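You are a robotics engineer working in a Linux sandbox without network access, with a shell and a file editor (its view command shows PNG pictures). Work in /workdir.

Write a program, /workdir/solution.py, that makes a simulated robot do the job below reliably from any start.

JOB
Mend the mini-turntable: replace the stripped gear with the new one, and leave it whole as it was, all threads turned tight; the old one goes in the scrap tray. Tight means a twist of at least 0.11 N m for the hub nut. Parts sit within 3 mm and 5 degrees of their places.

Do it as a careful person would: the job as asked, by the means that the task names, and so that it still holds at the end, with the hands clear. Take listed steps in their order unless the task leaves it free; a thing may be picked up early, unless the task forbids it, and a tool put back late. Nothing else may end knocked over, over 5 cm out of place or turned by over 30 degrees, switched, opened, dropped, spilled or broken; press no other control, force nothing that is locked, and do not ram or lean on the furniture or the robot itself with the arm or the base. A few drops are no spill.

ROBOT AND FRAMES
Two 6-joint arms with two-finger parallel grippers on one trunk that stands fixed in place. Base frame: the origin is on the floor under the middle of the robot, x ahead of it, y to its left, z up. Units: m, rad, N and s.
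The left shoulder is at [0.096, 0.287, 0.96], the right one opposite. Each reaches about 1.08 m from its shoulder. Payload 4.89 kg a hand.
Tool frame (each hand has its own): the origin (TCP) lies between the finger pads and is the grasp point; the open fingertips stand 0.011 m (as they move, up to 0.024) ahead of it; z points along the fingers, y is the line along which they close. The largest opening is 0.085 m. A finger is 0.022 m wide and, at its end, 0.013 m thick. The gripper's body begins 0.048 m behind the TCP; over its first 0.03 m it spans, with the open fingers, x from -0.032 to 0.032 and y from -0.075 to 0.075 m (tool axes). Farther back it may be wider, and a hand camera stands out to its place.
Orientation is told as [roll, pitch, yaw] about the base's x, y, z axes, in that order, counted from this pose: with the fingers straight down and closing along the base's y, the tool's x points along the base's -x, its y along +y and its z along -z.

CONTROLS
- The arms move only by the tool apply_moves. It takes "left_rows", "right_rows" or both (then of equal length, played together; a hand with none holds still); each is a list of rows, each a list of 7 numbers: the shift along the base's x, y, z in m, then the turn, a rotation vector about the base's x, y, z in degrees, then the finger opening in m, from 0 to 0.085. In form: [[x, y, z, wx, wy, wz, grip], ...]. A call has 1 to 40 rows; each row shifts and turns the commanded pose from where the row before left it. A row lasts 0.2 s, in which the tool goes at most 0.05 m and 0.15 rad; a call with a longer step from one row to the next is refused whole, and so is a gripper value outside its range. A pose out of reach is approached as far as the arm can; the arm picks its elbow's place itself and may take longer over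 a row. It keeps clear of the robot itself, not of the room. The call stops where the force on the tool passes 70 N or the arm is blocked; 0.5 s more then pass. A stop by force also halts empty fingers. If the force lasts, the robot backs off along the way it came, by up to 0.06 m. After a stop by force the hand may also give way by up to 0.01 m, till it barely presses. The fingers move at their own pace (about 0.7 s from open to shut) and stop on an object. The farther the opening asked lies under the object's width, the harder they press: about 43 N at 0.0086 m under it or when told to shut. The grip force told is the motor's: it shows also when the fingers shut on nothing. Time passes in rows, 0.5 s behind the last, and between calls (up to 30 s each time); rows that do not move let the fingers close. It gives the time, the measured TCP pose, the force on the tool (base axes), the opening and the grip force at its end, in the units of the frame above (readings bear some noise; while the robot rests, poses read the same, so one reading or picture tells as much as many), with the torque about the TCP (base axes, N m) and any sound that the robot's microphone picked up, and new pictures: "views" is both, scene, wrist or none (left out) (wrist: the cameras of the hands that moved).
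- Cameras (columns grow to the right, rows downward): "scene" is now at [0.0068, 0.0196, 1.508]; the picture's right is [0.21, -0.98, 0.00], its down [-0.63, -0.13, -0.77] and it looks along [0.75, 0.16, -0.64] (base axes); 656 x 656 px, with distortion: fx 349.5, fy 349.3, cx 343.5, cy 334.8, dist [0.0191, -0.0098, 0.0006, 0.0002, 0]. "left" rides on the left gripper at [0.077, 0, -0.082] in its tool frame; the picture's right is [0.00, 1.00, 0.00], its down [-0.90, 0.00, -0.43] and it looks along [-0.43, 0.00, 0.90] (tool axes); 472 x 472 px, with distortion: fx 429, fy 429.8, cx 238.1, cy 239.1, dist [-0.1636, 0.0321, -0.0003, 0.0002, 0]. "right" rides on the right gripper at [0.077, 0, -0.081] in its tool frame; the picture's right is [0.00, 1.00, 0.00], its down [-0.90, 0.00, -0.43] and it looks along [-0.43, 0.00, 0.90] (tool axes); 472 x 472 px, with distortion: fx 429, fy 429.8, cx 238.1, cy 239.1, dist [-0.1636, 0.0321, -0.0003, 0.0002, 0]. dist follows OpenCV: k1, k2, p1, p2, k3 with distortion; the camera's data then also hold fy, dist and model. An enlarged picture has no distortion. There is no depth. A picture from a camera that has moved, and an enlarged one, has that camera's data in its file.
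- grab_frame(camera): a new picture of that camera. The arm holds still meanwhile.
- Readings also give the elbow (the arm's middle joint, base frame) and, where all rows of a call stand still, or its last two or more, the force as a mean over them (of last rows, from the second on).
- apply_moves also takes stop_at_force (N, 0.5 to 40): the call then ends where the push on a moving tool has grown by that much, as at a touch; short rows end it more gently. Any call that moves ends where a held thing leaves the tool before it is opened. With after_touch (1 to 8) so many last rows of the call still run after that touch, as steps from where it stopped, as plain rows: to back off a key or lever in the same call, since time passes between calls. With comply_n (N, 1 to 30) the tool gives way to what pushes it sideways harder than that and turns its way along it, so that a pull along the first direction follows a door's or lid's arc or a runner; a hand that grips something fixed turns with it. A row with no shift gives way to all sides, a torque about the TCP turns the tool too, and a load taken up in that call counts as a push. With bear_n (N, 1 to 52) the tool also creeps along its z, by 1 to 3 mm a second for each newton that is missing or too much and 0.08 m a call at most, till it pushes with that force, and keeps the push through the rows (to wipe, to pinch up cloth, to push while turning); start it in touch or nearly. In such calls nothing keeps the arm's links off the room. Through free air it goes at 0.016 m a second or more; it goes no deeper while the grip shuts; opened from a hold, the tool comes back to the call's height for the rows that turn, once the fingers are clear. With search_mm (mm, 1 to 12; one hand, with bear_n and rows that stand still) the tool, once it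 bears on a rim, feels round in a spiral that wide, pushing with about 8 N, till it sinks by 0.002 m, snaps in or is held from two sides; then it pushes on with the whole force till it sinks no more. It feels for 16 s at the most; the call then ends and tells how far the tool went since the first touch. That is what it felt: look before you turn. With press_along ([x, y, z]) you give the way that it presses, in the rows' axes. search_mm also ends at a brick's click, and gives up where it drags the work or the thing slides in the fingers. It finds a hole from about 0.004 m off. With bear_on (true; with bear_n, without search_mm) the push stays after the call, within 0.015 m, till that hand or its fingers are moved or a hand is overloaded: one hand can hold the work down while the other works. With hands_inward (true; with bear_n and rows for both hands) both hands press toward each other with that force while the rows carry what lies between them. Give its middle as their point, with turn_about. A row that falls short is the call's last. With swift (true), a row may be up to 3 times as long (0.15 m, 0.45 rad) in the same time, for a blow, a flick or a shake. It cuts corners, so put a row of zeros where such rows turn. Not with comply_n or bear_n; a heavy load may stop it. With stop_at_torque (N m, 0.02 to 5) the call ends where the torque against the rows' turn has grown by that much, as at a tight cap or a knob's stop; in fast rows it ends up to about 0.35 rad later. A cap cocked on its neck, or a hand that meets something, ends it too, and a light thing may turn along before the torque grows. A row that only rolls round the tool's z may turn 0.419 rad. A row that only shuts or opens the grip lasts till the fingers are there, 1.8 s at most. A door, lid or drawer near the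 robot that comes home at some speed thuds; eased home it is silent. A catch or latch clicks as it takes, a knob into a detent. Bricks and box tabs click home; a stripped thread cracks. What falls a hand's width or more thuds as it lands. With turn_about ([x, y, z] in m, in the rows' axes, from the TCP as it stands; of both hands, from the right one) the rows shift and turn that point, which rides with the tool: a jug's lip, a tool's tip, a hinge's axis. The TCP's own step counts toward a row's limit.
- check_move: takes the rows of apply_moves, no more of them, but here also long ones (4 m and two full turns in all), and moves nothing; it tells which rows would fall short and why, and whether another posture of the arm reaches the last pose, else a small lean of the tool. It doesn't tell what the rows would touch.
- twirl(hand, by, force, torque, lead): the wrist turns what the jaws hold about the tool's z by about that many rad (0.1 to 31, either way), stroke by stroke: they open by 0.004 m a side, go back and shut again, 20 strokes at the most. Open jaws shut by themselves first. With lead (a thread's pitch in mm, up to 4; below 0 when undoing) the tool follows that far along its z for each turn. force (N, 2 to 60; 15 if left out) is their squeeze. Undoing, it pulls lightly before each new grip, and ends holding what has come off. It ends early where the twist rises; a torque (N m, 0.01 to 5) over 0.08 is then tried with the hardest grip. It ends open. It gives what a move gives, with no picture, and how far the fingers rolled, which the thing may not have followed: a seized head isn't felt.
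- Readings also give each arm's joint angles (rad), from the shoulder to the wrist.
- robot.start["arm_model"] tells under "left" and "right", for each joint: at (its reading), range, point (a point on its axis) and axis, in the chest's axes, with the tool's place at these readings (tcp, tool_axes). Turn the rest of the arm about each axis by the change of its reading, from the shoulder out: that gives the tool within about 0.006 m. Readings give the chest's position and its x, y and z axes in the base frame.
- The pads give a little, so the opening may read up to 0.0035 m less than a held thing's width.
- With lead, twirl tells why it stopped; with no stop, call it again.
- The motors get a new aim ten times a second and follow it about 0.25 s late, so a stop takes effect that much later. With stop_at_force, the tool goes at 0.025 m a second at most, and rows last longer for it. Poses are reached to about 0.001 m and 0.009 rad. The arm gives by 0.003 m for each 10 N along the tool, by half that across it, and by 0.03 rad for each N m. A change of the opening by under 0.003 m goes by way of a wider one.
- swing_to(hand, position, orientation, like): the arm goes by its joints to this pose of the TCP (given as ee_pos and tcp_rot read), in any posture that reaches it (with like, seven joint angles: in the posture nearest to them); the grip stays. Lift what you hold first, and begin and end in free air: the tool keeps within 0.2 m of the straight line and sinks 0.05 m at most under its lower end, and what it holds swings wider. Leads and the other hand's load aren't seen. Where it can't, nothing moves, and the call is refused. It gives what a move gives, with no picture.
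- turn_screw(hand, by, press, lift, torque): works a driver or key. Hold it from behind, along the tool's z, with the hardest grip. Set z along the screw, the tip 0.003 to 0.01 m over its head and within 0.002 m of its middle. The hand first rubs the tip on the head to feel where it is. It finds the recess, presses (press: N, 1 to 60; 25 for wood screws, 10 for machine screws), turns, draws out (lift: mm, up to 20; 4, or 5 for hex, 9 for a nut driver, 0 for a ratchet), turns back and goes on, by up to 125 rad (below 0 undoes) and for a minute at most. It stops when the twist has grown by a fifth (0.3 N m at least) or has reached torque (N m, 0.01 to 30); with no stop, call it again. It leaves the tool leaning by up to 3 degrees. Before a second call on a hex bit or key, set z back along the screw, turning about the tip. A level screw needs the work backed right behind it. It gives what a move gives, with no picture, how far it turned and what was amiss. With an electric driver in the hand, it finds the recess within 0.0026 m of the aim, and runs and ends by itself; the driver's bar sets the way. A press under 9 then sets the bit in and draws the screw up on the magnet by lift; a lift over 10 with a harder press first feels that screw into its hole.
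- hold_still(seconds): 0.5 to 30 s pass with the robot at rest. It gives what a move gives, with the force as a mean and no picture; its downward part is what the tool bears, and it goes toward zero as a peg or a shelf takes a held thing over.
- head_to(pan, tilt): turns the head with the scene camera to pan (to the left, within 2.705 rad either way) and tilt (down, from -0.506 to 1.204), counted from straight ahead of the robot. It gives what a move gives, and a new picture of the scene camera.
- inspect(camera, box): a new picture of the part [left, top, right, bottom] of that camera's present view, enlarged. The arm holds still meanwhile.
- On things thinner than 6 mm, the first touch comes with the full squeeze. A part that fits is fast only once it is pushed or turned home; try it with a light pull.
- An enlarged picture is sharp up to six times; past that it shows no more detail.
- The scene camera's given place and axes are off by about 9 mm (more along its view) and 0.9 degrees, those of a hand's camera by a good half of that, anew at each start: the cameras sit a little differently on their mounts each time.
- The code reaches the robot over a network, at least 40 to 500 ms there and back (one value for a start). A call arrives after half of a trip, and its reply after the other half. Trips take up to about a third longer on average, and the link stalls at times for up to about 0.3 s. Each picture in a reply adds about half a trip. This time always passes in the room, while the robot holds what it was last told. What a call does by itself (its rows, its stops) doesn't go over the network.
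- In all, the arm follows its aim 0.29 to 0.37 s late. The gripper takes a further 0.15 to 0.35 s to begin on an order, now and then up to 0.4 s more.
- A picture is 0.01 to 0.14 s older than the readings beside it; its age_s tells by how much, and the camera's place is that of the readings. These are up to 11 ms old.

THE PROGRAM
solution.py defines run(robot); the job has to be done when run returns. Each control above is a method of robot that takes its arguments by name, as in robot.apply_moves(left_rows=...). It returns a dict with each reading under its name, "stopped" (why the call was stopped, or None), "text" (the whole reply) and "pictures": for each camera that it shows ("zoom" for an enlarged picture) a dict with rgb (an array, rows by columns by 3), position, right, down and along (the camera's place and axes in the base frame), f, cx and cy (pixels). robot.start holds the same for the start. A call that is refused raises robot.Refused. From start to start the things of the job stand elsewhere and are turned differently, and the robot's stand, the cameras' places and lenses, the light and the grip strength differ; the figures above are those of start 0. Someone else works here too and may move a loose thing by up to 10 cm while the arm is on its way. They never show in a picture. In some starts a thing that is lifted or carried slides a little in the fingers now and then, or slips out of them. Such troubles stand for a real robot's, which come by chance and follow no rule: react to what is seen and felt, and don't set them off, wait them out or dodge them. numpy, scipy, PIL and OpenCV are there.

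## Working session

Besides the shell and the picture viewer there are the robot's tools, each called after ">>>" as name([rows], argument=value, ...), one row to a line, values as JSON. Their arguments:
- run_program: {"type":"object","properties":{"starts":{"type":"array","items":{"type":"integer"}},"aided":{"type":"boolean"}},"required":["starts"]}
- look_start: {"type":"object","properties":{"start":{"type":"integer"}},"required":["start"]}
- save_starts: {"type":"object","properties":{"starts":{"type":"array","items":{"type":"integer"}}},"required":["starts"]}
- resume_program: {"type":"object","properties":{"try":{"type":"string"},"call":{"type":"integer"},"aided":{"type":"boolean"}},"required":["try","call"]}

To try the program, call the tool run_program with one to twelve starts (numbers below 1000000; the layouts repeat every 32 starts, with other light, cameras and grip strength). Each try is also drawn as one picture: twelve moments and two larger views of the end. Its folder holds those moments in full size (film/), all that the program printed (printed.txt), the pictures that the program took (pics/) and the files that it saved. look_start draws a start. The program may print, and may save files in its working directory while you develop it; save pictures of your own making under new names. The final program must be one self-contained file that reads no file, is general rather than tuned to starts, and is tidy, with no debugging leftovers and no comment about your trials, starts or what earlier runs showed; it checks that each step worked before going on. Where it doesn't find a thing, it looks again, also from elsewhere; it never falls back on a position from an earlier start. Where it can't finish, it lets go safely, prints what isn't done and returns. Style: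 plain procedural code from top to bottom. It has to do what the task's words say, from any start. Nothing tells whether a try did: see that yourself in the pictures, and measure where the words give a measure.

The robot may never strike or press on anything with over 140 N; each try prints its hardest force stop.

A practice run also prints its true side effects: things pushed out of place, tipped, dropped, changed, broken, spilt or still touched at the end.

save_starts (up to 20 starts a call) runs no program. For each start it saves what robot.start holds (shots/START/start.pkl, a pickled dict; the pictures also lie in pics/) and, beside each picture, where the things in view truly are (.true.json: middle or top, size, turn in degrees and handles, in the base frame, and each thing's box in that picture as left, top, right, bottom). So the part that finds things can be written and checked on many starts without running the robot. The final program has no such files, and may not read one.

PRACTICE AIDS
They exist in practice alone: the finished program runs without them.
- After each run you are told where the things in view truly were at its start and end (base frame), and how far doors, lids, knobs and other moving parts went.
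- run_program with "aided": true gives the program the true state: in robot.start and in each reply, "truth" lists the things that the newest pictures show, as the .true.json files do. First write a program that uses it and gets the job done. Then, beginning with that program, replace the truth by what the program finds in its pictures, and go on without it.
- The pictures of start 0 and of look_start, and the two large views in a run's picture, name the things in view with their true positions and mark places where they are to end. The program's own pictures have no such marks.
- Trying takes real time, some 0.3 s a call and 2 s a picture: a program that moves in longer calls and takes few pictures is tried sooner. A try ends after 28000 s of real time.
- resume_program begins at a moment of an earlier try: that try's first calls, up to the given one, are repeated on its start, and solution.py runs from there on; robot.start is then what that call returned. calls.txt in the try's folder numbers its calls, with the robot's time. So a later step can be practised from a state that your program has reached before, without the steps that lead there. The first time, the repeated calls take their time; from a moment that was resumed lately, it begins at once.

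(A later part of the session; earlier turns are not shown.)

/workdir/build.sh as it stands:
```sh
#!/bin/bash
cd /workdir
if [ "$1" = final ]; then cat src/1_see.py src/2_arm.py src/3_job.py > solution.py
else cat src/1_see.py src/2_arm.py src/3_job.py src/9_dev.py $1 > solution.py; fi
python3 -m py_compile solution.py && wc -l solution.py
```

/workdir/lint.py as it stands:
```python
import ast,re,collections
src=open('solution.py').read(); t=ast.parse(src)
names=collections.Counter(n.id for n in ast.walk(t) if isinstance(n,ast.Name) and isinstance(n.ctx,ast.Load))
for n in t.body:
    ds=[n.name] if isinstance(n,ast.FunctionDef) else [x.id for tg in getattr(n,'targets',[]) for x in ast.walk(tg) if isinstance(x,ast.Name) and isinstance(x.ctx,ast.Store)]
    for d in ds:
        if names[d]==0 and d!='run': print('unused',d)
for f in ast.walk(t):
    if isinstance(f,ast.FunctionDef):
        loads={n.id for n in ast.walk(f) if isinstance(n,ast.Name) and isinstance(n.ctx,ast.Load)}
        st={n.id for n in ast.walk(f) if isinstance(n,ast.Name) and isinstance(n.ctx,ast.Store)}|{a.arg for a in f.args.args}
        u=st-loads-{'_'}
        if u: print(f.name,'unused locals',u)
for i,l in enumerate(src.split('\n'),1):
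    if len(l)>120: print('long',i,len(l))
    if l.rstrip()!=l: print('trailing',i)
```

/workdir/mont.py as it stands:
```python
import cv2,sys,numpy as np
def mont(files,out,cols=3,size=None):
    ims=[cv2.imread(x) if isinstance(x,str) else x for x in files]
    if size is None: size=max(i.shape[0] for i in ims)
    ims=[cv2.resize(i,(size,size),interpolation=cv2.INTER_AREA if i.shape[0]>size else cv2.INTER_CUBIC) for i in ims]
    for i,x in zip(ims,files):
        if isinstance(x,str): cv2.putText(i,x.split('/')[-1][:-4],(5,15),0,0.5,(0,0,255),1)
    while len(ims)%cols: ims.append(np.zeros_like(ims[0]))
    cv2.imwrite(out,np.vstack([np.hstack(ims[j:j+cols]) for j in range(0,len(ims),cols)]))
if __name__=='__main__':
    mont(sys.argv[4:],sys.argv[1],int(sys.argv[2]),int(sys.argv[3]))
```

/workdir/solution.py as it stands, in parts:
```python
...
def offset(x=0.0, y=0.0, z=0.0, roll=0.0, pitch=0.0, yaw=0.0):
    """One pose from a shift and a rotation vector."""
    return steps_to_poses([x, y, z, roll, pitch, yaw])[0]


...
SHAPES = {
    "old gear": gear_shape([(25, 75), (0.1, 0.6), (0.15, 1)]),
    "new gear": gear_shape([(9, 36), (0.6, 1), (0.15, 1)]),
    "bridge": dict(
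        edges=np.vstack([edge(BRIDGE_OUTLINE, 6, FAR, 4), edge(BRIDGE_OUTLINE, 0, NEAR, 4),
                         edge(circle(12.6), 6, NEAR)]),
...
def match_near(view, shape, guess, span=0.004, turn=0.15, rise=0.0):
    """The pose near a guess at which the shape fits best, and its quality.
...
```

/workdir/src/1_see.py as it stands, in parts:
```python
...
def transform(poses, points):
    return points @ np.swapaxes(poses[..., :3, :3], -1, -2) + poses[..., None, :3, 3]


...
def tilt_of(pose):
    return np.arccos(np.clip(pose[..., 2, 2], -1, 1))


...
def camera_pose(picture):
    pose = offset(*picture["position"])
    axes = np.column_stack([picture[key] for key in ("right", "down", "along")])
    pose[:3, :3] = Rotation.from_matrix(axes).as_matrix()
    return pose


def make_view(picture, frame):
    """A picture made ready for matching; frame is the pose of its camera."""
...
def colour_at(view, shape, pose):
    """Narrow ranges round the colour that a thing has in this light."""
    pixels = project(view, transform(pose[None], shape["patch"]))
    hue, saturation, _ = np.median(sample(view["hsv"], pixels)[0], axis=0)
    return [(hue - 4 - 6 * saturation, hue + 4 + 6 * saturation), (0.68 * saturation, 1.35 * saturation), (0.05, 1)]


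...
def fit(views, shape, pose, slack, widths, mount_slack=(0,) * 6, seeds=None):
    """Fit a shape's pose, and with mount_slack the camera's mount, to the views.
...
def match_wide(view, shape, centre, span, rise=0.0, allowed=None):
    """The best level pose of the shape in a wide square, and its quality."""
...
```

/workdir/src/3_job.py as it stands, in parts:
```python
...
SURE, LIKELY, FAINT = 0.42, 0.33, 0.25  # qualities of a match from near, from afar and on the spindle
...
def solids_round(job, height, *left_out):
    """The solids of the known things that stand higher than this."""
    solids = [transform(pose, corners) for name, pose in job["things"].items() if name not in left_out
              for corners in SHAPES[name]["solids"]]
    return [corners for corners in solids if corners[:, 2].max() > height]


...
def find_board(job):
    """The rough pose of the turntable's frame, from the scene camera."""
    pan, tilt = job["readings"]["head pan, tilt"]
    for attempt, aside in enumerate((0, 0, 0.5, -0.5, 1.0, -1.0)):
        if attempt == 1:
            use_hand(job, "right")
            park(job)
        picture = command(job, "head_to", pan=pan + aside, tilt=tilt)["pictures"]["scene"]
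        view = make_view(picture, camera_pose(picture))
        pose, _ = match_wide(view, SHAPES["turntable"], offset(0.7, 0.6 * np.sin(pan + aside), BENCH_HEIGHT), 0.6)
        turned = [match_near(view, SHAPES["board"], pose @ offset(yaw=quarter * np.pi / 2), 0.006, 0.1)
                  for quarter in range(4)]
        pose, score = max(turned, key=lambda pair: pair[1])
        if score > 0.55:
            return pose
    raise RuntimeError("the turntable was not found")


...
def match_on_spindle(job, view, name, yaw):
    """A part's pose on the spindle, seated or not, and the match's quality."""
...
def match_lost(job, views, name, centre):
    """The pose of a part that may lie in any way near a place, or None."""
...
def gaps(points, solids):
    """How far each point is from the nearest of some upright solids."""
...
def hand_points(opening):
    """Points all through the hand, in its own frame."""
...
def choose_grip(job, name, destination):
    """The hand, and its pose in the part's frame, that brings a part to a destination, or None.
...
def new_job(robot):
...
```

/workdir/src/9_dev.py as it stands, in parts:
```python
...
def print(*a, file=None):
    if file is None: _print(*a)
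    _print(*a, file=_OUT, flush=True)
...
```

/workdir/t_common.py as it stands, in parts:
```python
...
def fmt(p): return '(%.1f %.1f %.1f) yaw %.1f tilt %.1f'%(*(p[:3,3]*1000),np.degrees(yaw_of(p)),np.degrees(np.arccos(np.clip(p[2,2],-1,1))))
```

```bash
cd /workdir && cat /tmp/a.txt /tmp/b.txt | awk '{print $10}' | sort -n | tail -3; python3 - <<'E'
p='src/3_job.py'; s=open(p).read()
def rep(a,b):
    global s
    assert s.count(a)==1,(a,s.count(a)); s=s.replace(a,b)
rep('''    """The rough pose of the turntable's frame, from the scene camera."""
    pan, tilt = job["readings"]["head pan, tilt"]
''','''    """The rough pose of the turntable's frame, from the first clear look of the scene camera, or else its best."""
    pan, tilt = job["readings"]["head pan, tilt"]
    matches = []
''')
rep('''        turned = [match_near(view, SHAPES["board"], pose @ offset(yaw=quarter * np.pi / 2), 0.006, 0.1)
                  for quarter in range(4)]
        pose, score = max(turned, key=lambda pair: pair[1])
        if score > 0.55:
            return pose
    raise RuntimeError("the turntable was not found")
''','''        matches += [match_near(view, SHAPES["board"], pose @ offset(yaw=quarter * np.pi / 2), 0.006, 0.1)
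                    for quarter in range(4)]
        pose, score = max(matches, key=lambda pair: pair[1])
        if score > 0.55:
            break
    if score < LIKELY:
        raise RuntimeError("the turntable was not found")
    return pose
''')
open(p,'w').write(s)
E
./build.sh final && python3 lint.py; diff solution.py solution_v034.py | grep -c '^[<>]'; cp -r src src_bak6; cp solution.py solution_v035.py
```

```text
38
39
40
1624 solution.py
57
```

>>> run_program(starts=[20010,20012,20013,20014,20015,20016,20017,20018,20019,20020,20021,20022])

```text
start 20010: the program ran to its end; ended at 1033 s after 306 calls; force stops 0; side effects: none; picture: runs/038_start20010/film.png
truly, at the start (base frame, m): gear middle [0.839, -0.107, 0.781], turned -137.0 degrees; mini-turntable platter middle [0.796, 0.124, 0.826], turned -45.0 degrees; hub nut middle [0.796, 0.124, 0.844], turned -45.0 degrees; scrap tray top [0.99, -0.071, 0.769], turned -45.0 degrees; mini-turntable base middle [0.796, 0.124, 0.807], turned -45.0 degrees; yellow painting t-shirt middle [0.664, 0.618, 0.784]
truly, at the end (base frame, m): mini-turntable platter middle [0.795, 0.124, 0.826], turned -45.0 degrees; hub nut middle [0.795, 0.124, 0.844], turned -105.0 degrees; stripped gear middle [0.988, -0.071, 0.785], turned -136.0 degrees; scrap tray top [0.99, -0.071, 0.769], turned -45.0 degrees
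new gear: the fingers did not get hold of it; trying again
bridge: it slipped out of the fingers; trying again
Done: the new gear is in, the hub nut is tight and the stripped gear lies in the scrap tray.

start 20012: the program ran to its end; ended at 1314 s after 344 calls; force stops 0; side effects: none; picture: runs/038_start20012/film.png
truly, at the start (base frame, m): gear middle [0.807, -0.024, 0.781], turned -27.0 degrees; mini-turntable platter middle [0.76, 0.23, 0.826], turned -45.0 degrees; hub nut middle [0.76, 0.23, 0.844], turned -45.0 degrees; scrap tray top [0.866, 0.069, 0.769], turned -57.0 degrees; mini-turntable base middle [0.76, 0.23, 0.807], turned -45.0 degrees; repair board middle [0.746, 0.216, 0.756], turned -45.0 degrees; yellow painting t-shirt middle [0.629, 0.724, 0.784]
truly, at the end (base frame, m): gear middle [0.807, -0.023, 0.781], turned -26.0 degrees; gear bridge middle [0.663, 0.364, 0.768], turned -45.0 degrees; slip ring middle [0.602, 0.453, 0.769], turned -45.0 degrees; mini-turntable platter middle [0.526, 0.351, 0.776], turned -45.0 degrees; hub nut middle [0.687, 0.438, 0.772], turned 91.0 degrees; stripped gear middle [0.798, 0.215, 0.807], turned -121.0 degrees; scrap tray top [0.866, 0.07, 0.769], turned -57.0 degrees
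bridge: it slipped out of the fingers; trying again
old gear: it slipped out of the fingers; trying again
old gear: the fingers did not get hold of it; trying again
old gear: the fingers did not get hold of it; trying again
old gear: the fingers did not get hold of it; trying again
old gear: the fingers did not get hold of it; trying again
old gear: the fingers did not get hold of it; trying again
old gear: the fingers did not get hold of it; trying again
old gear: the fingers did not get hold of it; trying again
old gear: the fingers did not get hold of it; trying again
old gear: the fingers did not get hold of it; trying again
old gear: the fingers did not get hold of it; trying again
old gear: the fingers did not get hold of it; trying again
old gear: the fingers did not get hold of it; trying again
old gear: the fingers did not get hold of it; trying again
old gear: the fingers did not get hold of it; trying again
Stopped: the old gear could not be brought to the tray.
Not done: laying the stripped gear in the scrap tray; putting the turntable together with the new gear; tightening the hub nut; a last look at the scrap tray

start 20013: the program ran to its end; ended at 871 s after 234 calls; force stops 0; side effects: none; picture: runs/038_start20013/film.png
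truly, at the start (base frame, m): gear middle [0.888, 0.062, 0.781], turned 37.0 degrees; mini-turntable platter middle [0.76, 0.159, 0.826], turned -45.0 degrees; hub nut middle [0.76, 0.159, 0.844], turned -45.0 degrees; scrap tray top [0.955, -0.036, 0.769], turned -45.0 degrees; scrap tray middle [0.955, -0.036, 0.776], turned -45.0 degrees
truly, at the end (base frame, m): mini-turntable platter middle [0.759, 0.159, 0.826], turned -45.0 degrees; hub nut middle [0.76, 0.159, 0.844], turned 137.0 degrees; stripped gear middle [0.956, -0.033, 0.785], turned 105.0 degrees; scrap tray top [0.955, -0.036, 0.769], turned -45.0 degrees
Done: the new gear is in, the hub nut is tight and the stripped gear lies in the scrap tray.

start 20014: the program ran to its end; ended at 805 s after 218 calls; force stops 0; side effects: none; picture: runs/038_start20014/film.png
truly, at the start (base frame, m): gear middle [0.835, -0.115, 0.781], turned 3.0 degrees; mini-turntable platter middle [0.831, 0.088, 0.826], turned -45.0 degrees; hub nut middle [0.831, 0.088, 0.844], turned -45.0 degrees; scrap tray top [0.934, -0.056, 0.769], turned 40.0 degrees; yellow painting t-shirt middle [0.7, 0.583, 0.784]; mini-turntable base middle [0.831, 0.088, 0.807], turned -45.0 degrees; repair board middle [0.817, 0.074, 0.756], turned -45.0 degrees
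truly, at the end (base frame, m): mini-turntable platter middle [0.831, 0.089, 0.826], turned -45.0 degrees; hub nut middle [0.831, 0.088, 0.844], turned 157.0 degrees; stripped gear middle [0.934, -0.057, 0.785], turned 39.0 degrees; scrap tray top [0.934, -0.056, 0.769], turned 40.0 degrees
Done: the new gear is in, the hub nut is tight and the stripped gear lies in the scrap tray.

start 20015: the program ran to its end; ended at 892 s after 236 calls; force stops 0; side effects: none; picture: runs/038_start20015/film.png
truly, at the start (base frame, m): gear middle [0.88, -0.007, 0.781], turned 28.0 degrees; mini-turntable platter middle [0.796, 0.124, 0.826], turned -45.0 degrees; hub nut middle [0.796, 0.124, 0.844], turned -45.0 degrees; scrap tray top [0.99, -0.071, 0.769], turned -45.0 degrees; yellow painting t-shirt middle [0.664, 0.618, 0.784]; mini-turntable base middle [0.796, 0.124, 0.807], turned -45.0 degrees; turntable leaflet middle [1.004, 0.359, 0.873], turned -63.0 degrees; repair board middle [0.781, 0.109, 0.756], turned -45.0 degrees
truly, at the end (base frame, m): mini-turntable platter middle [0.795, 0.123, 0.826], turned -45.0 degrees; hub nut middle [0.795, 0.123, 0.844], turned 152.0 degrees; stripped gear middle [0.988, -0.069, 0.785], turned -135.0 degrees; scrap tray top [0.99, -0.071, 0.769], turned -45.0 degrees
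Done: the new gear is in, the hub nut is tight and the stripped gear lies in the scrap tray.

start 20016: the program ran to its end; ended at 786 s after 204 calls; force stops 0; side effects: none; picture: runs/038_start20016/film.png
truly, at the start (base frame, m): gear middle [0.458, -0.487, 0.781], turned -157.0 degrees; mini-turntable platter middle [0.6, -0.375, 0.826], turned -90.0 degrees; hub nut middle [0.6, -0.375, 0.844], turned -90.0 degrees; scrap tray top [0.611, -0.525, 0.769], turned 9.0 degrees; scrap tray middle [0.611, -0.525, 0.776], turned 9.0 degrees; mini-turntable base middle [0.6, -0.375, 0.807], turned -90.0 degrees; repair board middle [0.58, -0.375, 0.756], turned -90.0 degrees; yellow painting t-shirt middle [0.857, 0.068, 0.784]
truly, at the end (base frame, m): mini-turntable platter middle [0.599, -0.374, 0.826], turned -90.0 degrees; hub nut middle [0.6, -0.375, 0.844], turned -157.0 degrees; stripped gear middle [0.609, -0.524, 0.785], turned -81.0 degrees; scrap tray top [0.611, -0.525, 0.769], turned 9.0 degrees; mini-turntable base middle [0.6, -0.375, 0.807], turned -90.0 degrees; repair board middle [0.58, -0.375, 0.756], turned -90.0 degrees; scrap tray middle [0.611, -0.525, 0.776], turned 9.0 degrees
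Done: the new gear is in, the hub nut is tight and the stripped gear lies in the scrap tray.

start 20017: the program ran to its end; ended at 820 s after 223 calls; force stops 0; side effects: none; picture: runs/038_start20017/film.png
truly, at the start (base frame, m): gear middle [0.828, 0.003, 0.781], turned 33.0 degrees; mini-turntable platter middle [0.76, 0.23, 0.826], turned -45.0 degrees; hub nut middle [0.76, 0.23, 0.844], turned -45.0 degrees; scrap tray top [0.873, 0.148, 0.769], turned -134.0 degrees; mini-turntable base middle [0.76, 0.23, 0.807], turned -45.0 degrees; repair board middle [0.746, 0.216, 0.756], turned -45.0 degrees; yellow painting t-shirt middle [0.629, 0.724, 0.784]
truly, at the end (base frame, m): mini-turntable platter middle [0.761, 0.23, 0.826], turned -45.0 degrees; hub nut middle [0.76, 0.23, 0.844], turned -92.0 degrees; stripped gear middle [0.873, 0.148, 0.785], turned -44.0 degrees; scrap tray top [0.873, 0.148, 0.769], turned -134.0 degrees
bridge: it slipped out of the fingers; trying again
Done: the new gear is in, the hub nut is tight and the stripped gear lies in the scrap tray.

start 20018: the program ran to its end; ended at 861 s after 250 calls; force stops 0; side effects: none; picture: runs/038_start20018/film.png
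truly, at the start (base frame, m): gear middle [0.856, -0.072, 0.781], turned -173.0 degrees; mini-turntable platter middle [0.795, 0.053, 0.826], turned -45.0 degrees; hub nut middle [0.795, 0.053, 0.844], turned -45.0 degrees; scrap tray top [0.99, -0.141, 0.769], turned -45.0 degrees; mini-turntable base middle [0.795, 0.053, 0.807], turned -45.0 degrees; yellow painting t-shirt middle [0.664, 0.548, 0.784]; repair board middle [0.781, 0.039, 0.756], turned -45.0 degrees
truly, at the end (base frame, m): mini-turntable platter middle [0.795, 0.053, 0.826], turned -45.0 degrees; hub nut middle [0.795, 0.053, 0.844], turned 154.0 degrees; stripped gear middle [0.991, -0.142, 0.785], turned 75.0 degrees; scrap tray top [0.99, -0.141, 0.769], turned -45.0 degrees; yellow painting t-shirt middle [0.664, 0.548, 0.784]
Done: the new gear is in, the hub nut is tight and the stripped gear lies in the scrap tray.

start 20019: the program ran to its end; ended at 1064 s after 291 calls; force stops 0; side effects: none; picture: runs/038_start20019/film.png
truly, at the start (base frame, m): gear middle [0.846, -0.103, 0.781], turned -135.0 degrees; mini-turntable platter middle [0.866, 0.053, 0.826], turned -45.0 degrees; hub nut middle [0.866, 0.053, 0.844], turned -45.0 degrees; scrap tray top [1.061, -0.142, 0.769], turned -45.0 degrees; mini-turntable base middle [0.866, 0.053, 0.807], turned -45.0 degrees; repair board middle [0.852, 0.039, 0.756], turned -45.0 degrees
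truly, at the end (base frame, m): mini-turntable platter middle [0.866, 0.053, 0.826], turned -45.0 degrees; hub nut middle [0.866, 0.053, 0.844], turned -103.0 degrees; stripped gear middle [1.06, -0.143, 0.785], turned 15.0 degrees; scrap tray top [1.061, -0.142, 0.769], turned -45.0 degrees
bridge: it has slid in the fingers; trying again
platter: it has slid in the fingers; trying again
Done: the new gear is in, the hub nut is tight and the stripped gear lies in the scrap tray.

start 20020: the program ran to its end; ended at 829 s after 231 calls; force stops 0; side effects: none; picture: runs/038_start20020/film.png
truly, at the start (base frame, m): gear middle [0.895, 0.106, 0.781], turned -72.0 degrees; mini-turntable platter middle [0.831, 0.23, 0.826], turned -45.0 degrees; hub nut middle [0.831, 0.23, 0.844], turned -45.0 degrees; scrap tray top [0.966, 0.015, 0.769], turned 64.0 degrees; yellow painting t-shirt middle [0.7, 0.724, 0.784]
truly, at the end (base frame, m): mini-turntable platter middle [0.83, 0.23, 0.826], turned -45.0 degrees; hub nut middle [0.83, 0.23, 0.844], turned -92.0 degrees; stripped gear middle [0.968, 0.015, 0.785], turned 93.0 degrees; scrap tray top [0.966, 0.015, 0.769], turned 64.0 degrees
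Done: the new gear is in, the hub nut is tight and the stripped gear lies in the scrap tray.

start 20021: the program ran to its end; ended at 896 s after 250 calls; force stops 0; side effects: none; picture: runs/038_start20021/film.png
truly, at the start (base frame, m): gear middle [0.867, -0.197, 0.781], turned 73.0 degrees; mini-turntable platter middle [0.796, 0.053, 0.826], turned -45.0 degrees; hub nut middle [0.796, 0.053, 0.844], turned -45.0 degrees; scrap tray top [0.99, -0.142, 0.769], turned -45.0 degrees; mini-turntable base middle [0.796, 0.053, 0.807], turned -45.0 degrees; repair board middle [0.781, 0.039, 0.756], turned -45.0 degrees
truly, at the end (base frame, m): mini-turntable platter middle [0.795, 0.053, 0.826], turned -44.0 degrees; hub nut middle [0.795, 0.053, 0.844], turned 146.0 degrees; stripped gear middle [0.991, -0.141, 0.785], turned 75.0 degrees; scrap tray top [0.99, -0.142, 0.769], turned -45.0 degrees; yellow painting t-shirt middle [0.664, 0.547, 0.784]
nut: the fingers did not get hold of it; trying again
Done: the new gear is in, the hub nut is tight and the stripped gear lies in the scrap tray.

start 20022: the program ran to its end; ended at 805 s after 219 calls; force stops 0; side effects: none; picture: runs/038_start20022/film.png
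truly, at the start (base frame, m): gear middle [0.785, 0.085, 0.781], turned 44.0 degrees; mini-turntable platter middle [0.831, 0.23, 0.826], turned -45.0 degrees; hub nut middle [0.831, 0.23, 0.844], turned -45.0 degrees; scrap tray top [0.965, 0.131, 0.769], turned 47.0 degrees
truly, at the end (base frame, m): mini-turntable platter middle [0.83, 0.23, 0.826], turned -45.0 degrees; hub nut middle [0.83, 0.23, 0.844], turned -84.0 degrees; stripped gear middle [0.964, 0.134, 0.785], turned 167.0 degrees; scrap tray top [0.965, 0.131, 0.769], turned 47.0 degrees
platter: the platter is not where it was expected; trying again
Done: the new gear is in, the hub nut is tight and the stripped gear lies in the scrap tray.
```

```bash
cd /workdir && ls runs/038_start20012/pics | grep png | tr '\n' ' '; python3 - <<'E'
import glob
from mont import mont
fs=sorted(glob.glob('runs/038_start20012/pics/*_left.png'))
fs=[f for f in fs if int(f.split('/')[-1][:3])>105][:12]
mont(fs,'m_a.png',4,472)
E
sed -n 100,175p runs/038_start20012/calls.txt | tr '\n' ';'
```

```text
000_left.png 000_right.png 000_scene.png 001_scene.png 009_left.png 012_left.png 016_left.png 019_left.png 021_left.png 024_left.png 026_left.png 029_left.png 032_left.png 036_left.png 058_left.png 061_left.png 073_left.png 076_left.png 088_left.png 091_left.png 105_left.png 107_left.png 109_left.png 121_left.png 124_left.png 135_left.png 138_left.png 140_left.png 155_left.png 157_left.png 159_left.png 172_left.png 174_left.png 177_left.png 189_left.png 191_left.png 193_left.png 207_left.png 209_left.png 211_left.png 224_left.png 226_left.png 228_left.png 240_left.png 242_left.png 244_left.png 258_left.png 260_left.png 262_left.png 275_left.png 277_left.png 279_left.png 291_left.png 293_left.png 295_left.png 308_left.png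 310_left.png 312_left.png 326_left.png 328_left.png 330_left.png 343_left.png 345_left.png 347_left.png 362_left.png 364_left.png 367_left.png 100 416.7 s apply_moves;101 418.0 s apply_moves;102 419.7 s apply_moves;103 419.9 s grab_frame;104 422.7 s apply_moves;105 423.0 s grab_frame;106 425.0 s apply_moves;107 427.4 s apply_moves;108 429.1 s apply_moves;109 433.2 s apply_moves;110 435.9 s apply_moves;111 437.8 s apply_moves;112 439.1 s apply_moves;113 440.8 s apply_moves;114 442.6 s apply_moves;115 444.1 s apply_moves;116 444.4 s grab_frame;117 447.9 s apply_moves;118 448.1 s grab_frame;119 453.6 s apply_moves;120 453.9 s grab_frame;121 488.7 s apply_moves;122 490.2 s apply_moves;123 492.7 s apply_moves;124 498.8 s apply_moves;125 501.3 s apply_moves;126 502.6 s apply_moves;127 503.8 s apply_moves;128 505.1 s apply_moves;129 506.6 s apply_moves;130 508.5 s apply_moves;131 514.1 s apply_moves;132 515.4 s apply_moves;133 515.6 s grab_frame;134 519.1 s apply_moves;135 519.3 s grab_frame;136 524.9 s apply_moves;137 525.1 s grab_frame;138 558.2 s apply_moves;139 559.7 s apply_moves;140 562.1 s apply_moves;141 564.6 s apply_moves;142 567.4 s apply_moves;143 568.6 s apply_moves;144 569.9 s apply_moves;145 571.2 s apply_moves;146 572.7 s apply_moves;147 574.6 s apply_moves;148 580.1 s apply_moves;149 580.3 s grab_frame;150 583.8 s apply_moves;151 584.1 s grab_frame;152 589.6 s apply_moves;153 589.8 s grab_frame;154 616.6 s apply_moves;155 618.1 s apply_moves;156 620.6 s apply_moves;157 622.7 s apply_moves;158 624.8 s apply_moves;159 626.0 s apply_moves;160 627.3 s apply_moves;161 628.8 s apply_moves;162 630.7 s apply_moves;163 632.8 s apply_moves;164 633.0 s grab_frame;165 636.5 s apply_moves;166 636.7 s grab_frame;167 642.2 s apply_moves;168 642.5 s grab_frame;169 674.1 s apply_moves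;170 675.4 s apply_moves;171 676.9 s apply_moves;172 679.4 s apply_moves;173 681.2 s apply_moves;174 683.3 s apply_moves;175 684.6 s apply_moves;
```

View /workdir/m_a.png

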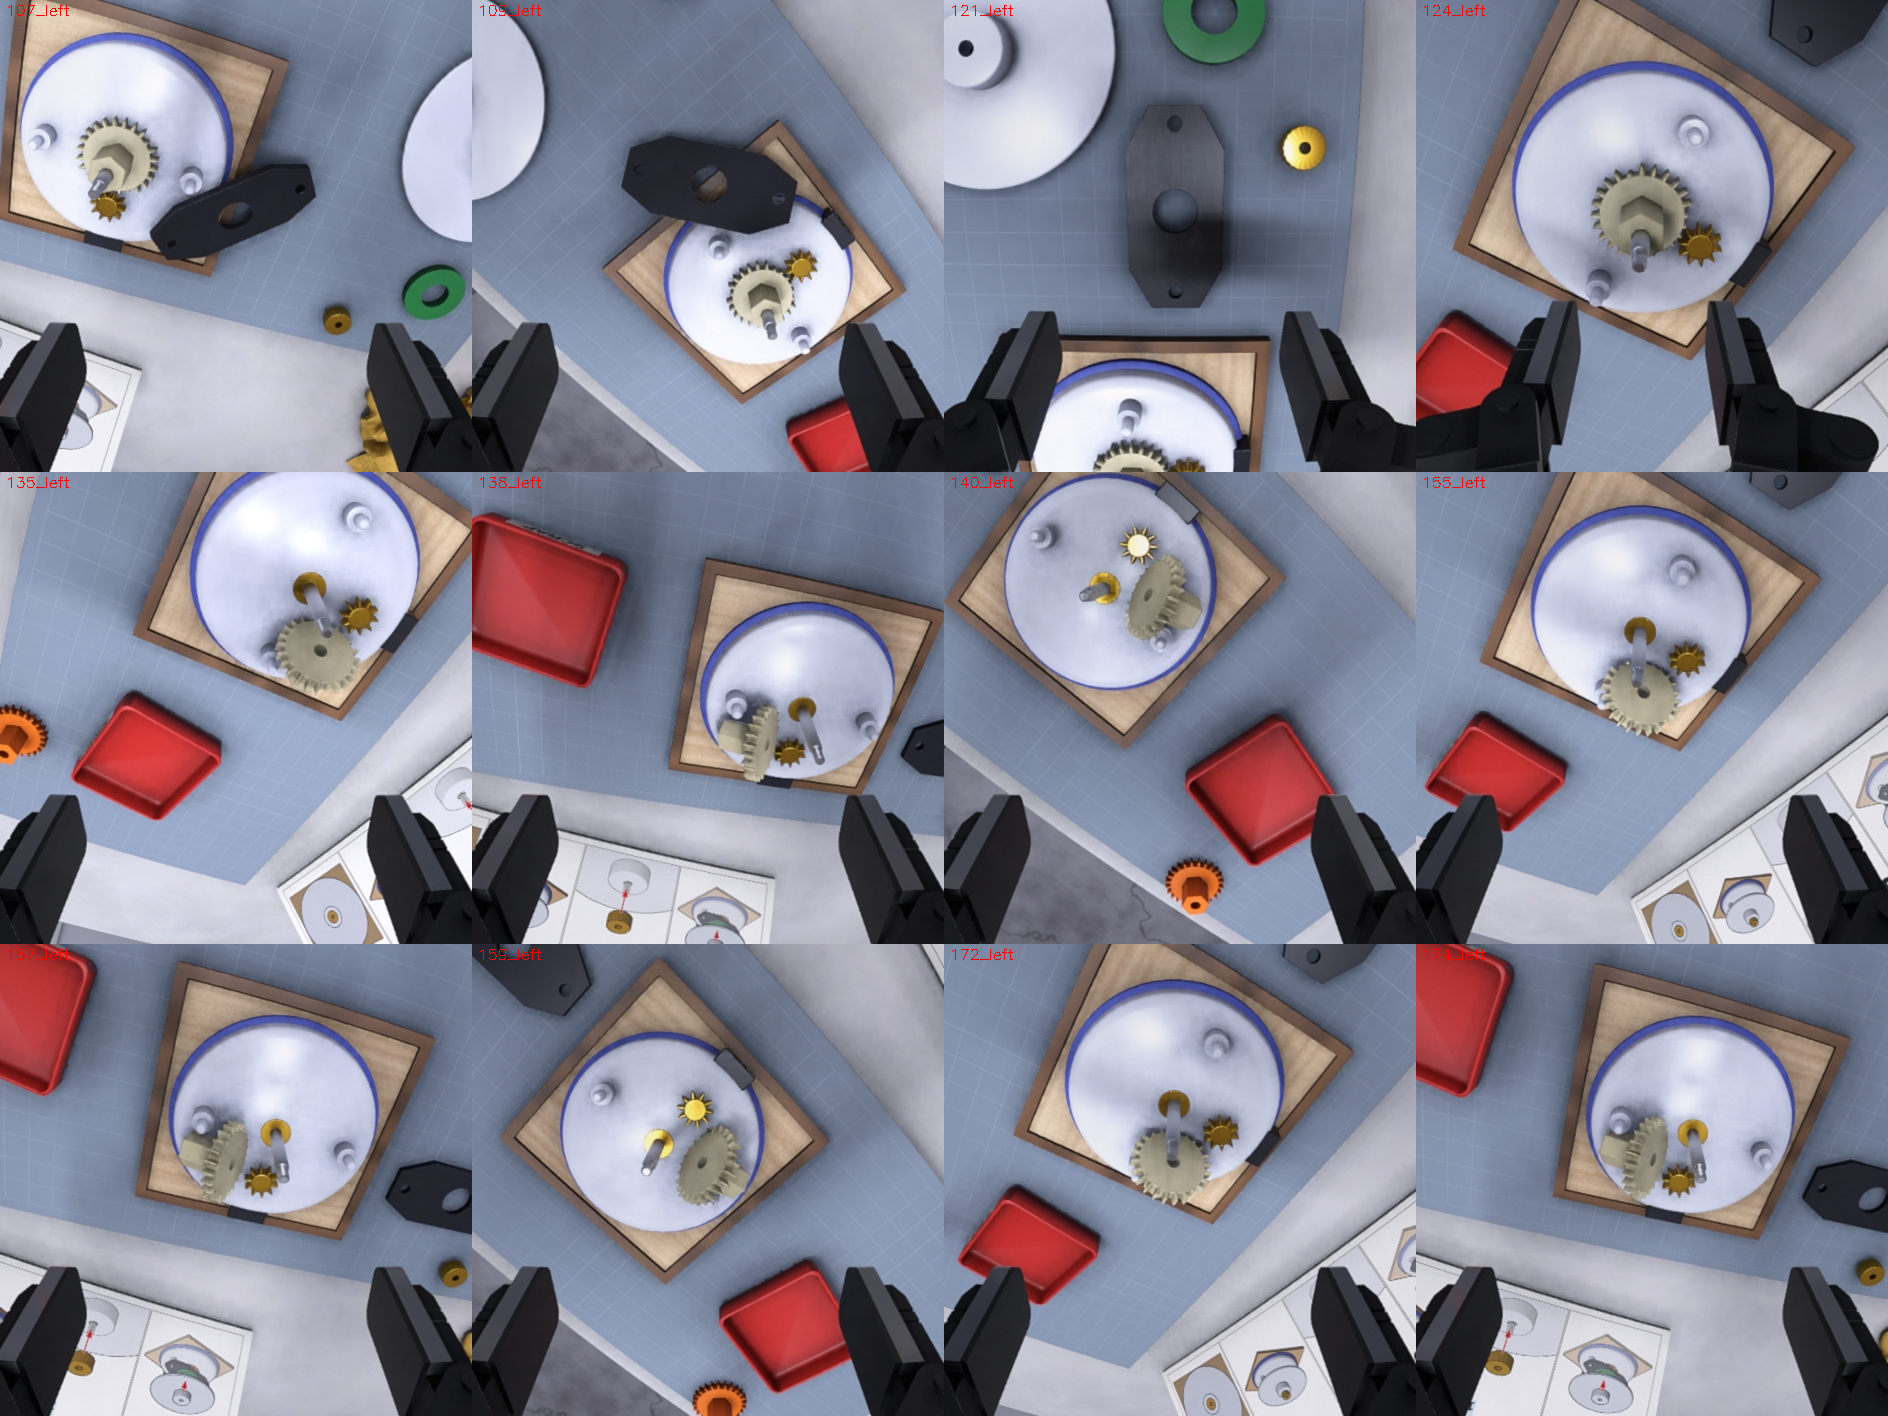

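View /workdir/runs/038_start20012/film.png

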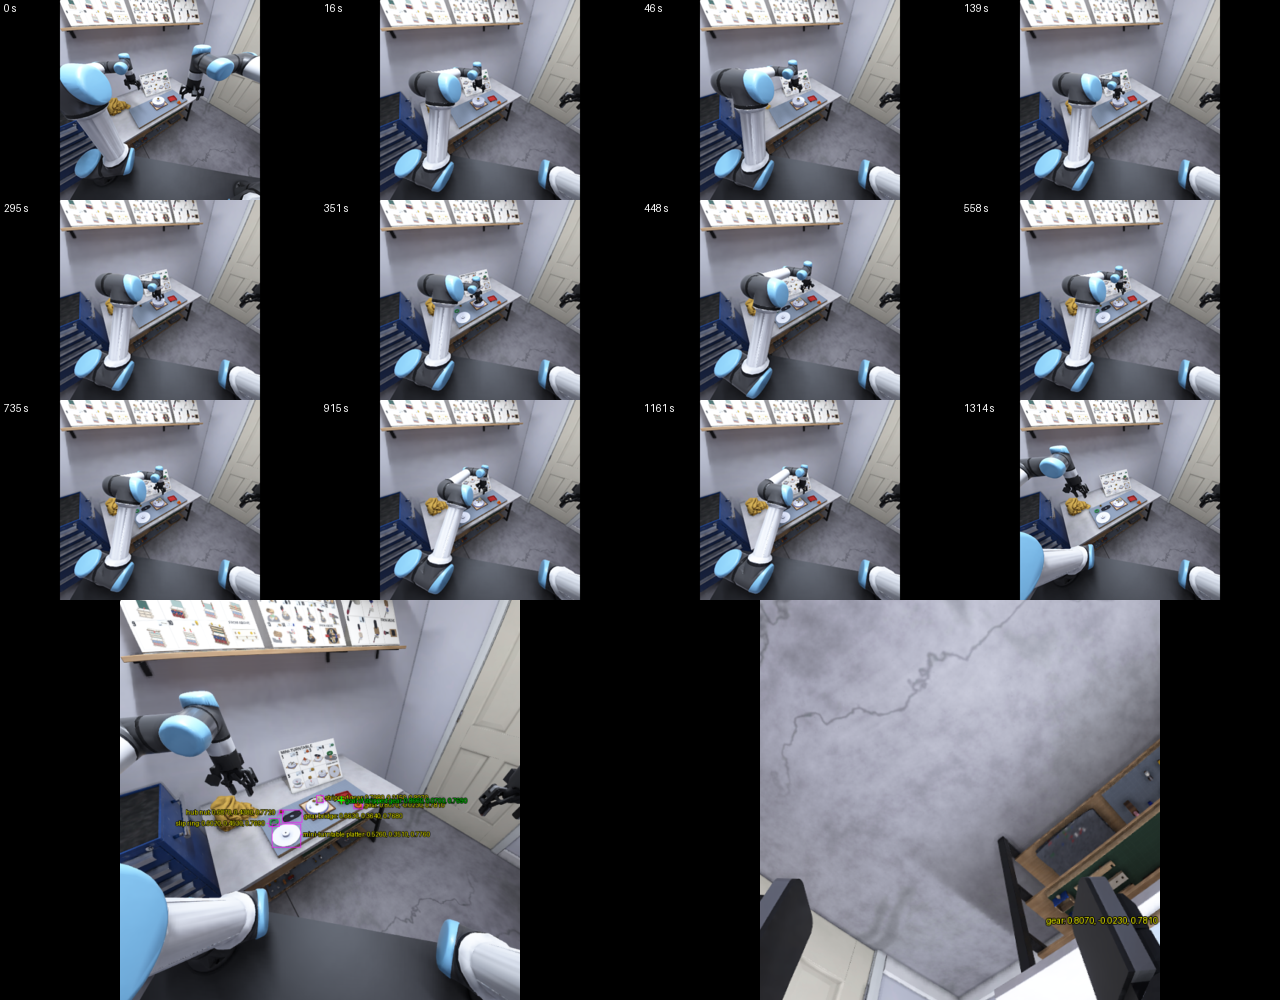

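```bash
cd /workdir && cat x_drop.py; echo ------; cat x_topple.py; echo -----; cat lg.sh; cat check_run.py; cat lint.py
```

```text
# forced drops for practising the recovery
_RND = np.random.default_rng(int(time.time() * 1000) % 100000 + int(np.random.default_rng().integers(1 << 30)))
_DROP = {"armed": False, "n": 0, "p": 0.3, "max": 3}
_follow, _carry_over = follow, carry_over
def carry_over(job, tool):
    _DROP["armed"] = _DROP["n"] < _DROP["max"] and _RND.random() < _DROP["p"]
    try: _carry_over(job, tool)
    finally: _DROP["armed"] = False
def follow(job, way, **options):
    if _DROP["armed"]:
        near = [k for k, p in enumerate(way) if apart(p @ job["hold"], job["things"]["base"]) < 0.11 + radius_of(SHAPES[job["held"]])]
        if len(near) > 2:
            _DROP["armed"] = False; _DROP["n"] += 1
            k = int(_RND.choice(near))
            poses = [job["aim"], *way[:k + 3]]
            steps = [step_between(a, b) for a, b in zip(poses, poses[1:])]
            wide = GRIPS[job["held"]]["width"] + 0.005
            rows = [np.r_[s[:3], np.degrees(s[3:]), wide if i >= k - 1 else 0].round(6).tolist() for i, s in enumerate(steps)][:40]
            command(job, "apply_moves", **{job["hand"] + "_rows": rows})
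            print("FORCED DROP", job["held"], "at %.0f mm from the axis" % (1000 * apart(way[k] @ job["hold"], job["things"]["base"])))
            job["grip"], job["aim"] = wide, hand_pose(job)
            job["lost at"], job["held"] = hand_pose(job) @ job["hold"], None
            raise RuntimeError("it slipped out of the fingers")
    return _follow(job, way, **options)
------
_RND = np.random.default_rng()
def topple(job, name):
    part = job["things"][name]; hand = job["main"]; use_hand(job, hand)
    lean = 1.05
    h = GRIPS[name]["height"] - 0.024 + 0.012 * np.cos(lean) + 0.011 * np.sin(lean)
    for heading in _RND.permutation(GRIPS[name]["headings"]):
        grip = offset(z=h, yaw=heading) @ offset(pitch=lean) @ offset(z=0.012)
        tool = part @ grip
        end = raised(tool @ offset(pitch=-1.5), 0.0)
        if can_work_at(job, hand, tool) and can_work_at(job, hand, end) and room_at(job, name, part, tool) > 0.003 and room_at(job, name, part, raised(end, 0.01)) > 0.003: break
    else:
        print("cannot topple"); return
    come_down_on(job, name, grip); shut_on(job, name, grip); lift(job)
    for _ in range(20):
        e2 = offset(*(end[:3, 3] - (end @ offset())[:3, 3])) @ end @ offset()
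        e2 = offset(*end[:3, 3], yaw=_RND.uniform(-3, 3)) @ offset(pitch=lean - 1.5)
        if can_work_at(job, hand, e2) and room_at(job, name, part, raised(e2, 0.01)) > 0.003: end = e2; break
    pts = np.vstack([hand_points(0.02), transform(job["hold"], part_points(name))])
    end = raised(end, job["level"] - transform(end, pts)[:, 2].min())
    carry_over(job, end); feel_to(job, end, 4); release(job); back_away(job); forget(job, name)
    print("TOPPLED", name, "; it slipped out")
def mend(job):
    survey(job)
    job["homes"]["nut"] = job["things"]["nut"]
    GEAR_GRIP["spot"] = (-0.2, -0.06)
    lay(job, pick_up(job, "new gear", "board"))
    for k in range(3):
        try: topple(job, "new gear")
        except RuntimeError as e: print("dev", e); let_go(job)
        carry(job, "new gear", "board")
    if _RND.random() < 0.4: return
    undo_nut(job); carry(job, "nut", "board")
    for k in range(2):
        try: topple(job, "nut")
        except RuntimeError as e: print("dev", e); let_go(job)
        if k == 1 and "nut" not in job["things"]:
            search_lost(job, "nut")
            p = job["things"]["nut"] @ offset(z=0.014) @ offset(pitch=np.pi)
            if tilt_of(p) < 2:
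                job["things"]["nut"] = offset(*p[:3, 3], yaw=np.arctan2(-p[1, 2], -p[0, 2])) @ offset(pitch=-tilt_of(p))
                try: lay(job, pick_up(job, "nut", "board"))
                except RuntimeError as e: print(e); let_go(job)
                print("FLIPPED; it slipped out")
        carry(job, "nut", "board")
-----
#!/bin/bash
sed -e 's/stopped in row \([0-9]*\) ([a-z]* hand): the held thing left the tool; the commanded pose is now the measured one/SLIP row \1/' -e 's/apply_moves/mv/' -e 's/tilt 0.0 //g' -e 's/ y[a]*$//' -e 's/  */ /g' "$@" | cut -c1-170
"""Montages of a batch: the stack just before the platter goes on, the nut, the tray."""
import glob,sys,cv2,numpy as np
from mont import mont
def inner(p):
    for f in reversed(p):
        im=cv2.imread(f); h=cv2.cvtColor(im,cv2.COLOR_BGR2HSV)[140:330,130:350]
        g=((h[...,0]>48)&(h[...,0]<85)&(h[...,1]>80)).mean(); o=((h[...,0]>4)&(h[...,0]<14)&(h[...,1]>170)).mean()
        if g>0.1 and o>0.02: return f
    return p[0]
a=[];b=[];c=[]
for d in sorted(glob.glob(f'runs/{sys.argv[1]}_start*')):
    p=sorted(glob.glob(d+'/pics/*.png'))
    a.append(inner(p));b.append(p[-2]);c.append(p[-1])
mont(a,'m_inner.png',4,400);mont(b+c,'m_end.png',6,280)
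import ast,re,collections
src=open('solution.py').read(); t=ast.parse(src)
names=collections.Counter(n.id for n in ast.walk(t) if isinstance(n,ast.Name) and isinstance(n.ctx,ast.Load))
for n in t.body:
    ds=[n.name] if isinstance(n,ast.FunctionDef) else [x.id for tg in getattr(n,'targets',[]) for x in ast.walk(tg) if isinstance(x,ast.Name) and isinstance(x.ctx,ast.Store)]
    for d in ds:
        if names[d]==0 and d!='run': print('unused',d)
for f in ast.walk(t):
    if isinstance(f,ast.FunctionDef):
        loads={n.id for n in ast.walk(f) if isinstance(n,ast.Name) and isinstance(n.ctx,ast.Load)}
        st={n.id for n in ast.walk(f) if isinstance(n,ast.Name) and isinstance(n.ctx,ast.Store)}|{a.arg for a in f.args.args}
        u=st-loads-{'_'}
        if u: print(f.name,'unused locals',u)
for i,l in enumerate(src.split('\n'),1):
    if len(l)>120: print('long',i,len(l))
    if l.rstrip()!=l: print('trailing',i)
```

```bash
cd /workdir && cat > t_12.py <<'E'
from t_common import *
d='runs/038_start20012/pics/'
def load(n):
    pic=json.load(open(d+'%03d_left.json'%n)); pic['rgb']=cv2.imread(d+'%03d_left.png'%n)[:,:,::-1].copy()
    return make_view(pic,camera_pose(pic))
def state():
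    base=offset(.760,.230,.765,yaw=np.radians(-45))
    views=[load(n) for n in (9,12,16,19,21,24,26)]
    seeds=[match_wide(v,SHAPES['top'],base,0.03,rise=0.012)[0] for v in views]
    axis,mount,miss=fit(views,SHAPES['top'],seeds[0],[.03,.03,.03,0,0,0],(3,4,3,2,2),[.007]*3+[.015]*3,seeds)
    base=offset(*axis[:3,3],yaw=np.radians(-45))
    s=pickle.load(open('shots/12/start.pkl','rb'))
    class R: start=s
    job=new_job(R); job.update(main='left',hand='left',level=axis[2,3]); job['things']={'base':base,'frame':base.copy(),'tray':offset(.866,.069,.765,yaw=np.radians(-57))}
    L=lambda n: (lambda v: dict(v,frame=v['frame']@mount))(load(n))
    v=L(124); p,q=match_on_spindle(job,v,'old gear',0); job['colours']['old gear']=colour_at(v,SHAPES['old gear'],p)
    return job,L
if __name__=='__main__':
  job,L=state(); P=[]
  for ns in ((135,138,140),(155,157,159),(172,174,177),(258,260,262),(362,364,367)):
    pose=match_lost(job,[L(n) for n in ns],'old gear',offset(.79,.21,.8))
    heading=np.arctan2(-pose[1,2],-pose[0,2]); pose=offset(*pose[:3,3],yaw=heading)@offset(pitch=-tilt_of(pose))
    job['things']['old gear']=pose; P.append(pose)
    print(ns,fmt(pose),'in base',fmt(np.linalg.inv(job['things']['base'])@pose))
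    hand,g=choose_grip(job,'old gear','board'); tool=pose@g
    print('   ',hand,fmt(tool),'room at widths',[(w,round(1000*gaps(transform(tool,hand_points(w/1000)),solids_round(job,.786,'old gear')).min(),1)) for w in (62,50,40,30,20)])
  job.pop('robot'); pickle.dump((job,P),open('/tmp/j12.pkl','wb'))
E
python3 t_12.py
```

```text
(135, 138, 140) (790.0 224.8 812.8) yaw 150.2 tilt 116.4 in base (23.4 18.4 47.3) yaw -164.8 tilt 116.4
    left (815.7 210.1 814.2) yaw 150.2 tilt 14.3 room at widths [(62, np.float64(2.0)), (50, np.float64(-2.7)), (40, np.float64(-1.7)), (30, np.float64(-1.3)), (20, np.float64(-1.5))]
(155, 157, 159) (790.6 222.7 812.7) yaw 143.0 tilt 115.4 in base (25.2 17.3 47.2) yaw -172.0 tilt 115.4
    left (814.0 205.1 814.0) yaw 143.0 tilt 14.3 room at widths [(62, np.float64(6.1)), (50, np.float64(0.8)), (40, np.float64(-1.2)), (30, np.float64(-1.2)), (20, np.float64(-0.6))]
(172, 174, 177) (787.1 221.5 812.6) yaw 145.5 tilt 116.3 in base (23.7 14.0 47.2) yaw -169.5 tilt 116.3
    left (811.5 204.8 814.0) yaw 145.5 tilt 14.3 room at widths [(62, np.float64(7.9)), (50, np.float64(2.4)), (40, np.float64(-1.6)), (30, np.float64(-0.9)), (20, np.float64(-2.1))]
(258, 260, 262) (785.6 221.9 812.9) yaw 144.7 tilt 113.3 in base (22.3 13.2 47.5) yaw -170.3 tilt 113.3
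    left (809.3 205.1 814.1) yaw 144.7 tilt 14.3 room at widths [(62, np.float64(8.5)), (50, np.float64(2.6)), (40, np.float64(-2.3)), (30, np.float64(-2.7)), (20, np.float64(-4.2))]
(362, 364, 367) (787.3 222.0 812.6) yaw 149.7 tilt 113.8 in base (23.4 14.5 47.2) yaw -165.3 tilt 113.8
    left (812.4 207.3 813.8) yaw 149.7 tilt 14.3 room at widths [(62, np.float64(6.2)), (50, np.float64(1.1)), (40, np.float64(-1.3)), (30, np.float64(-1.4)), (20, np.float64(-0.8))]
```

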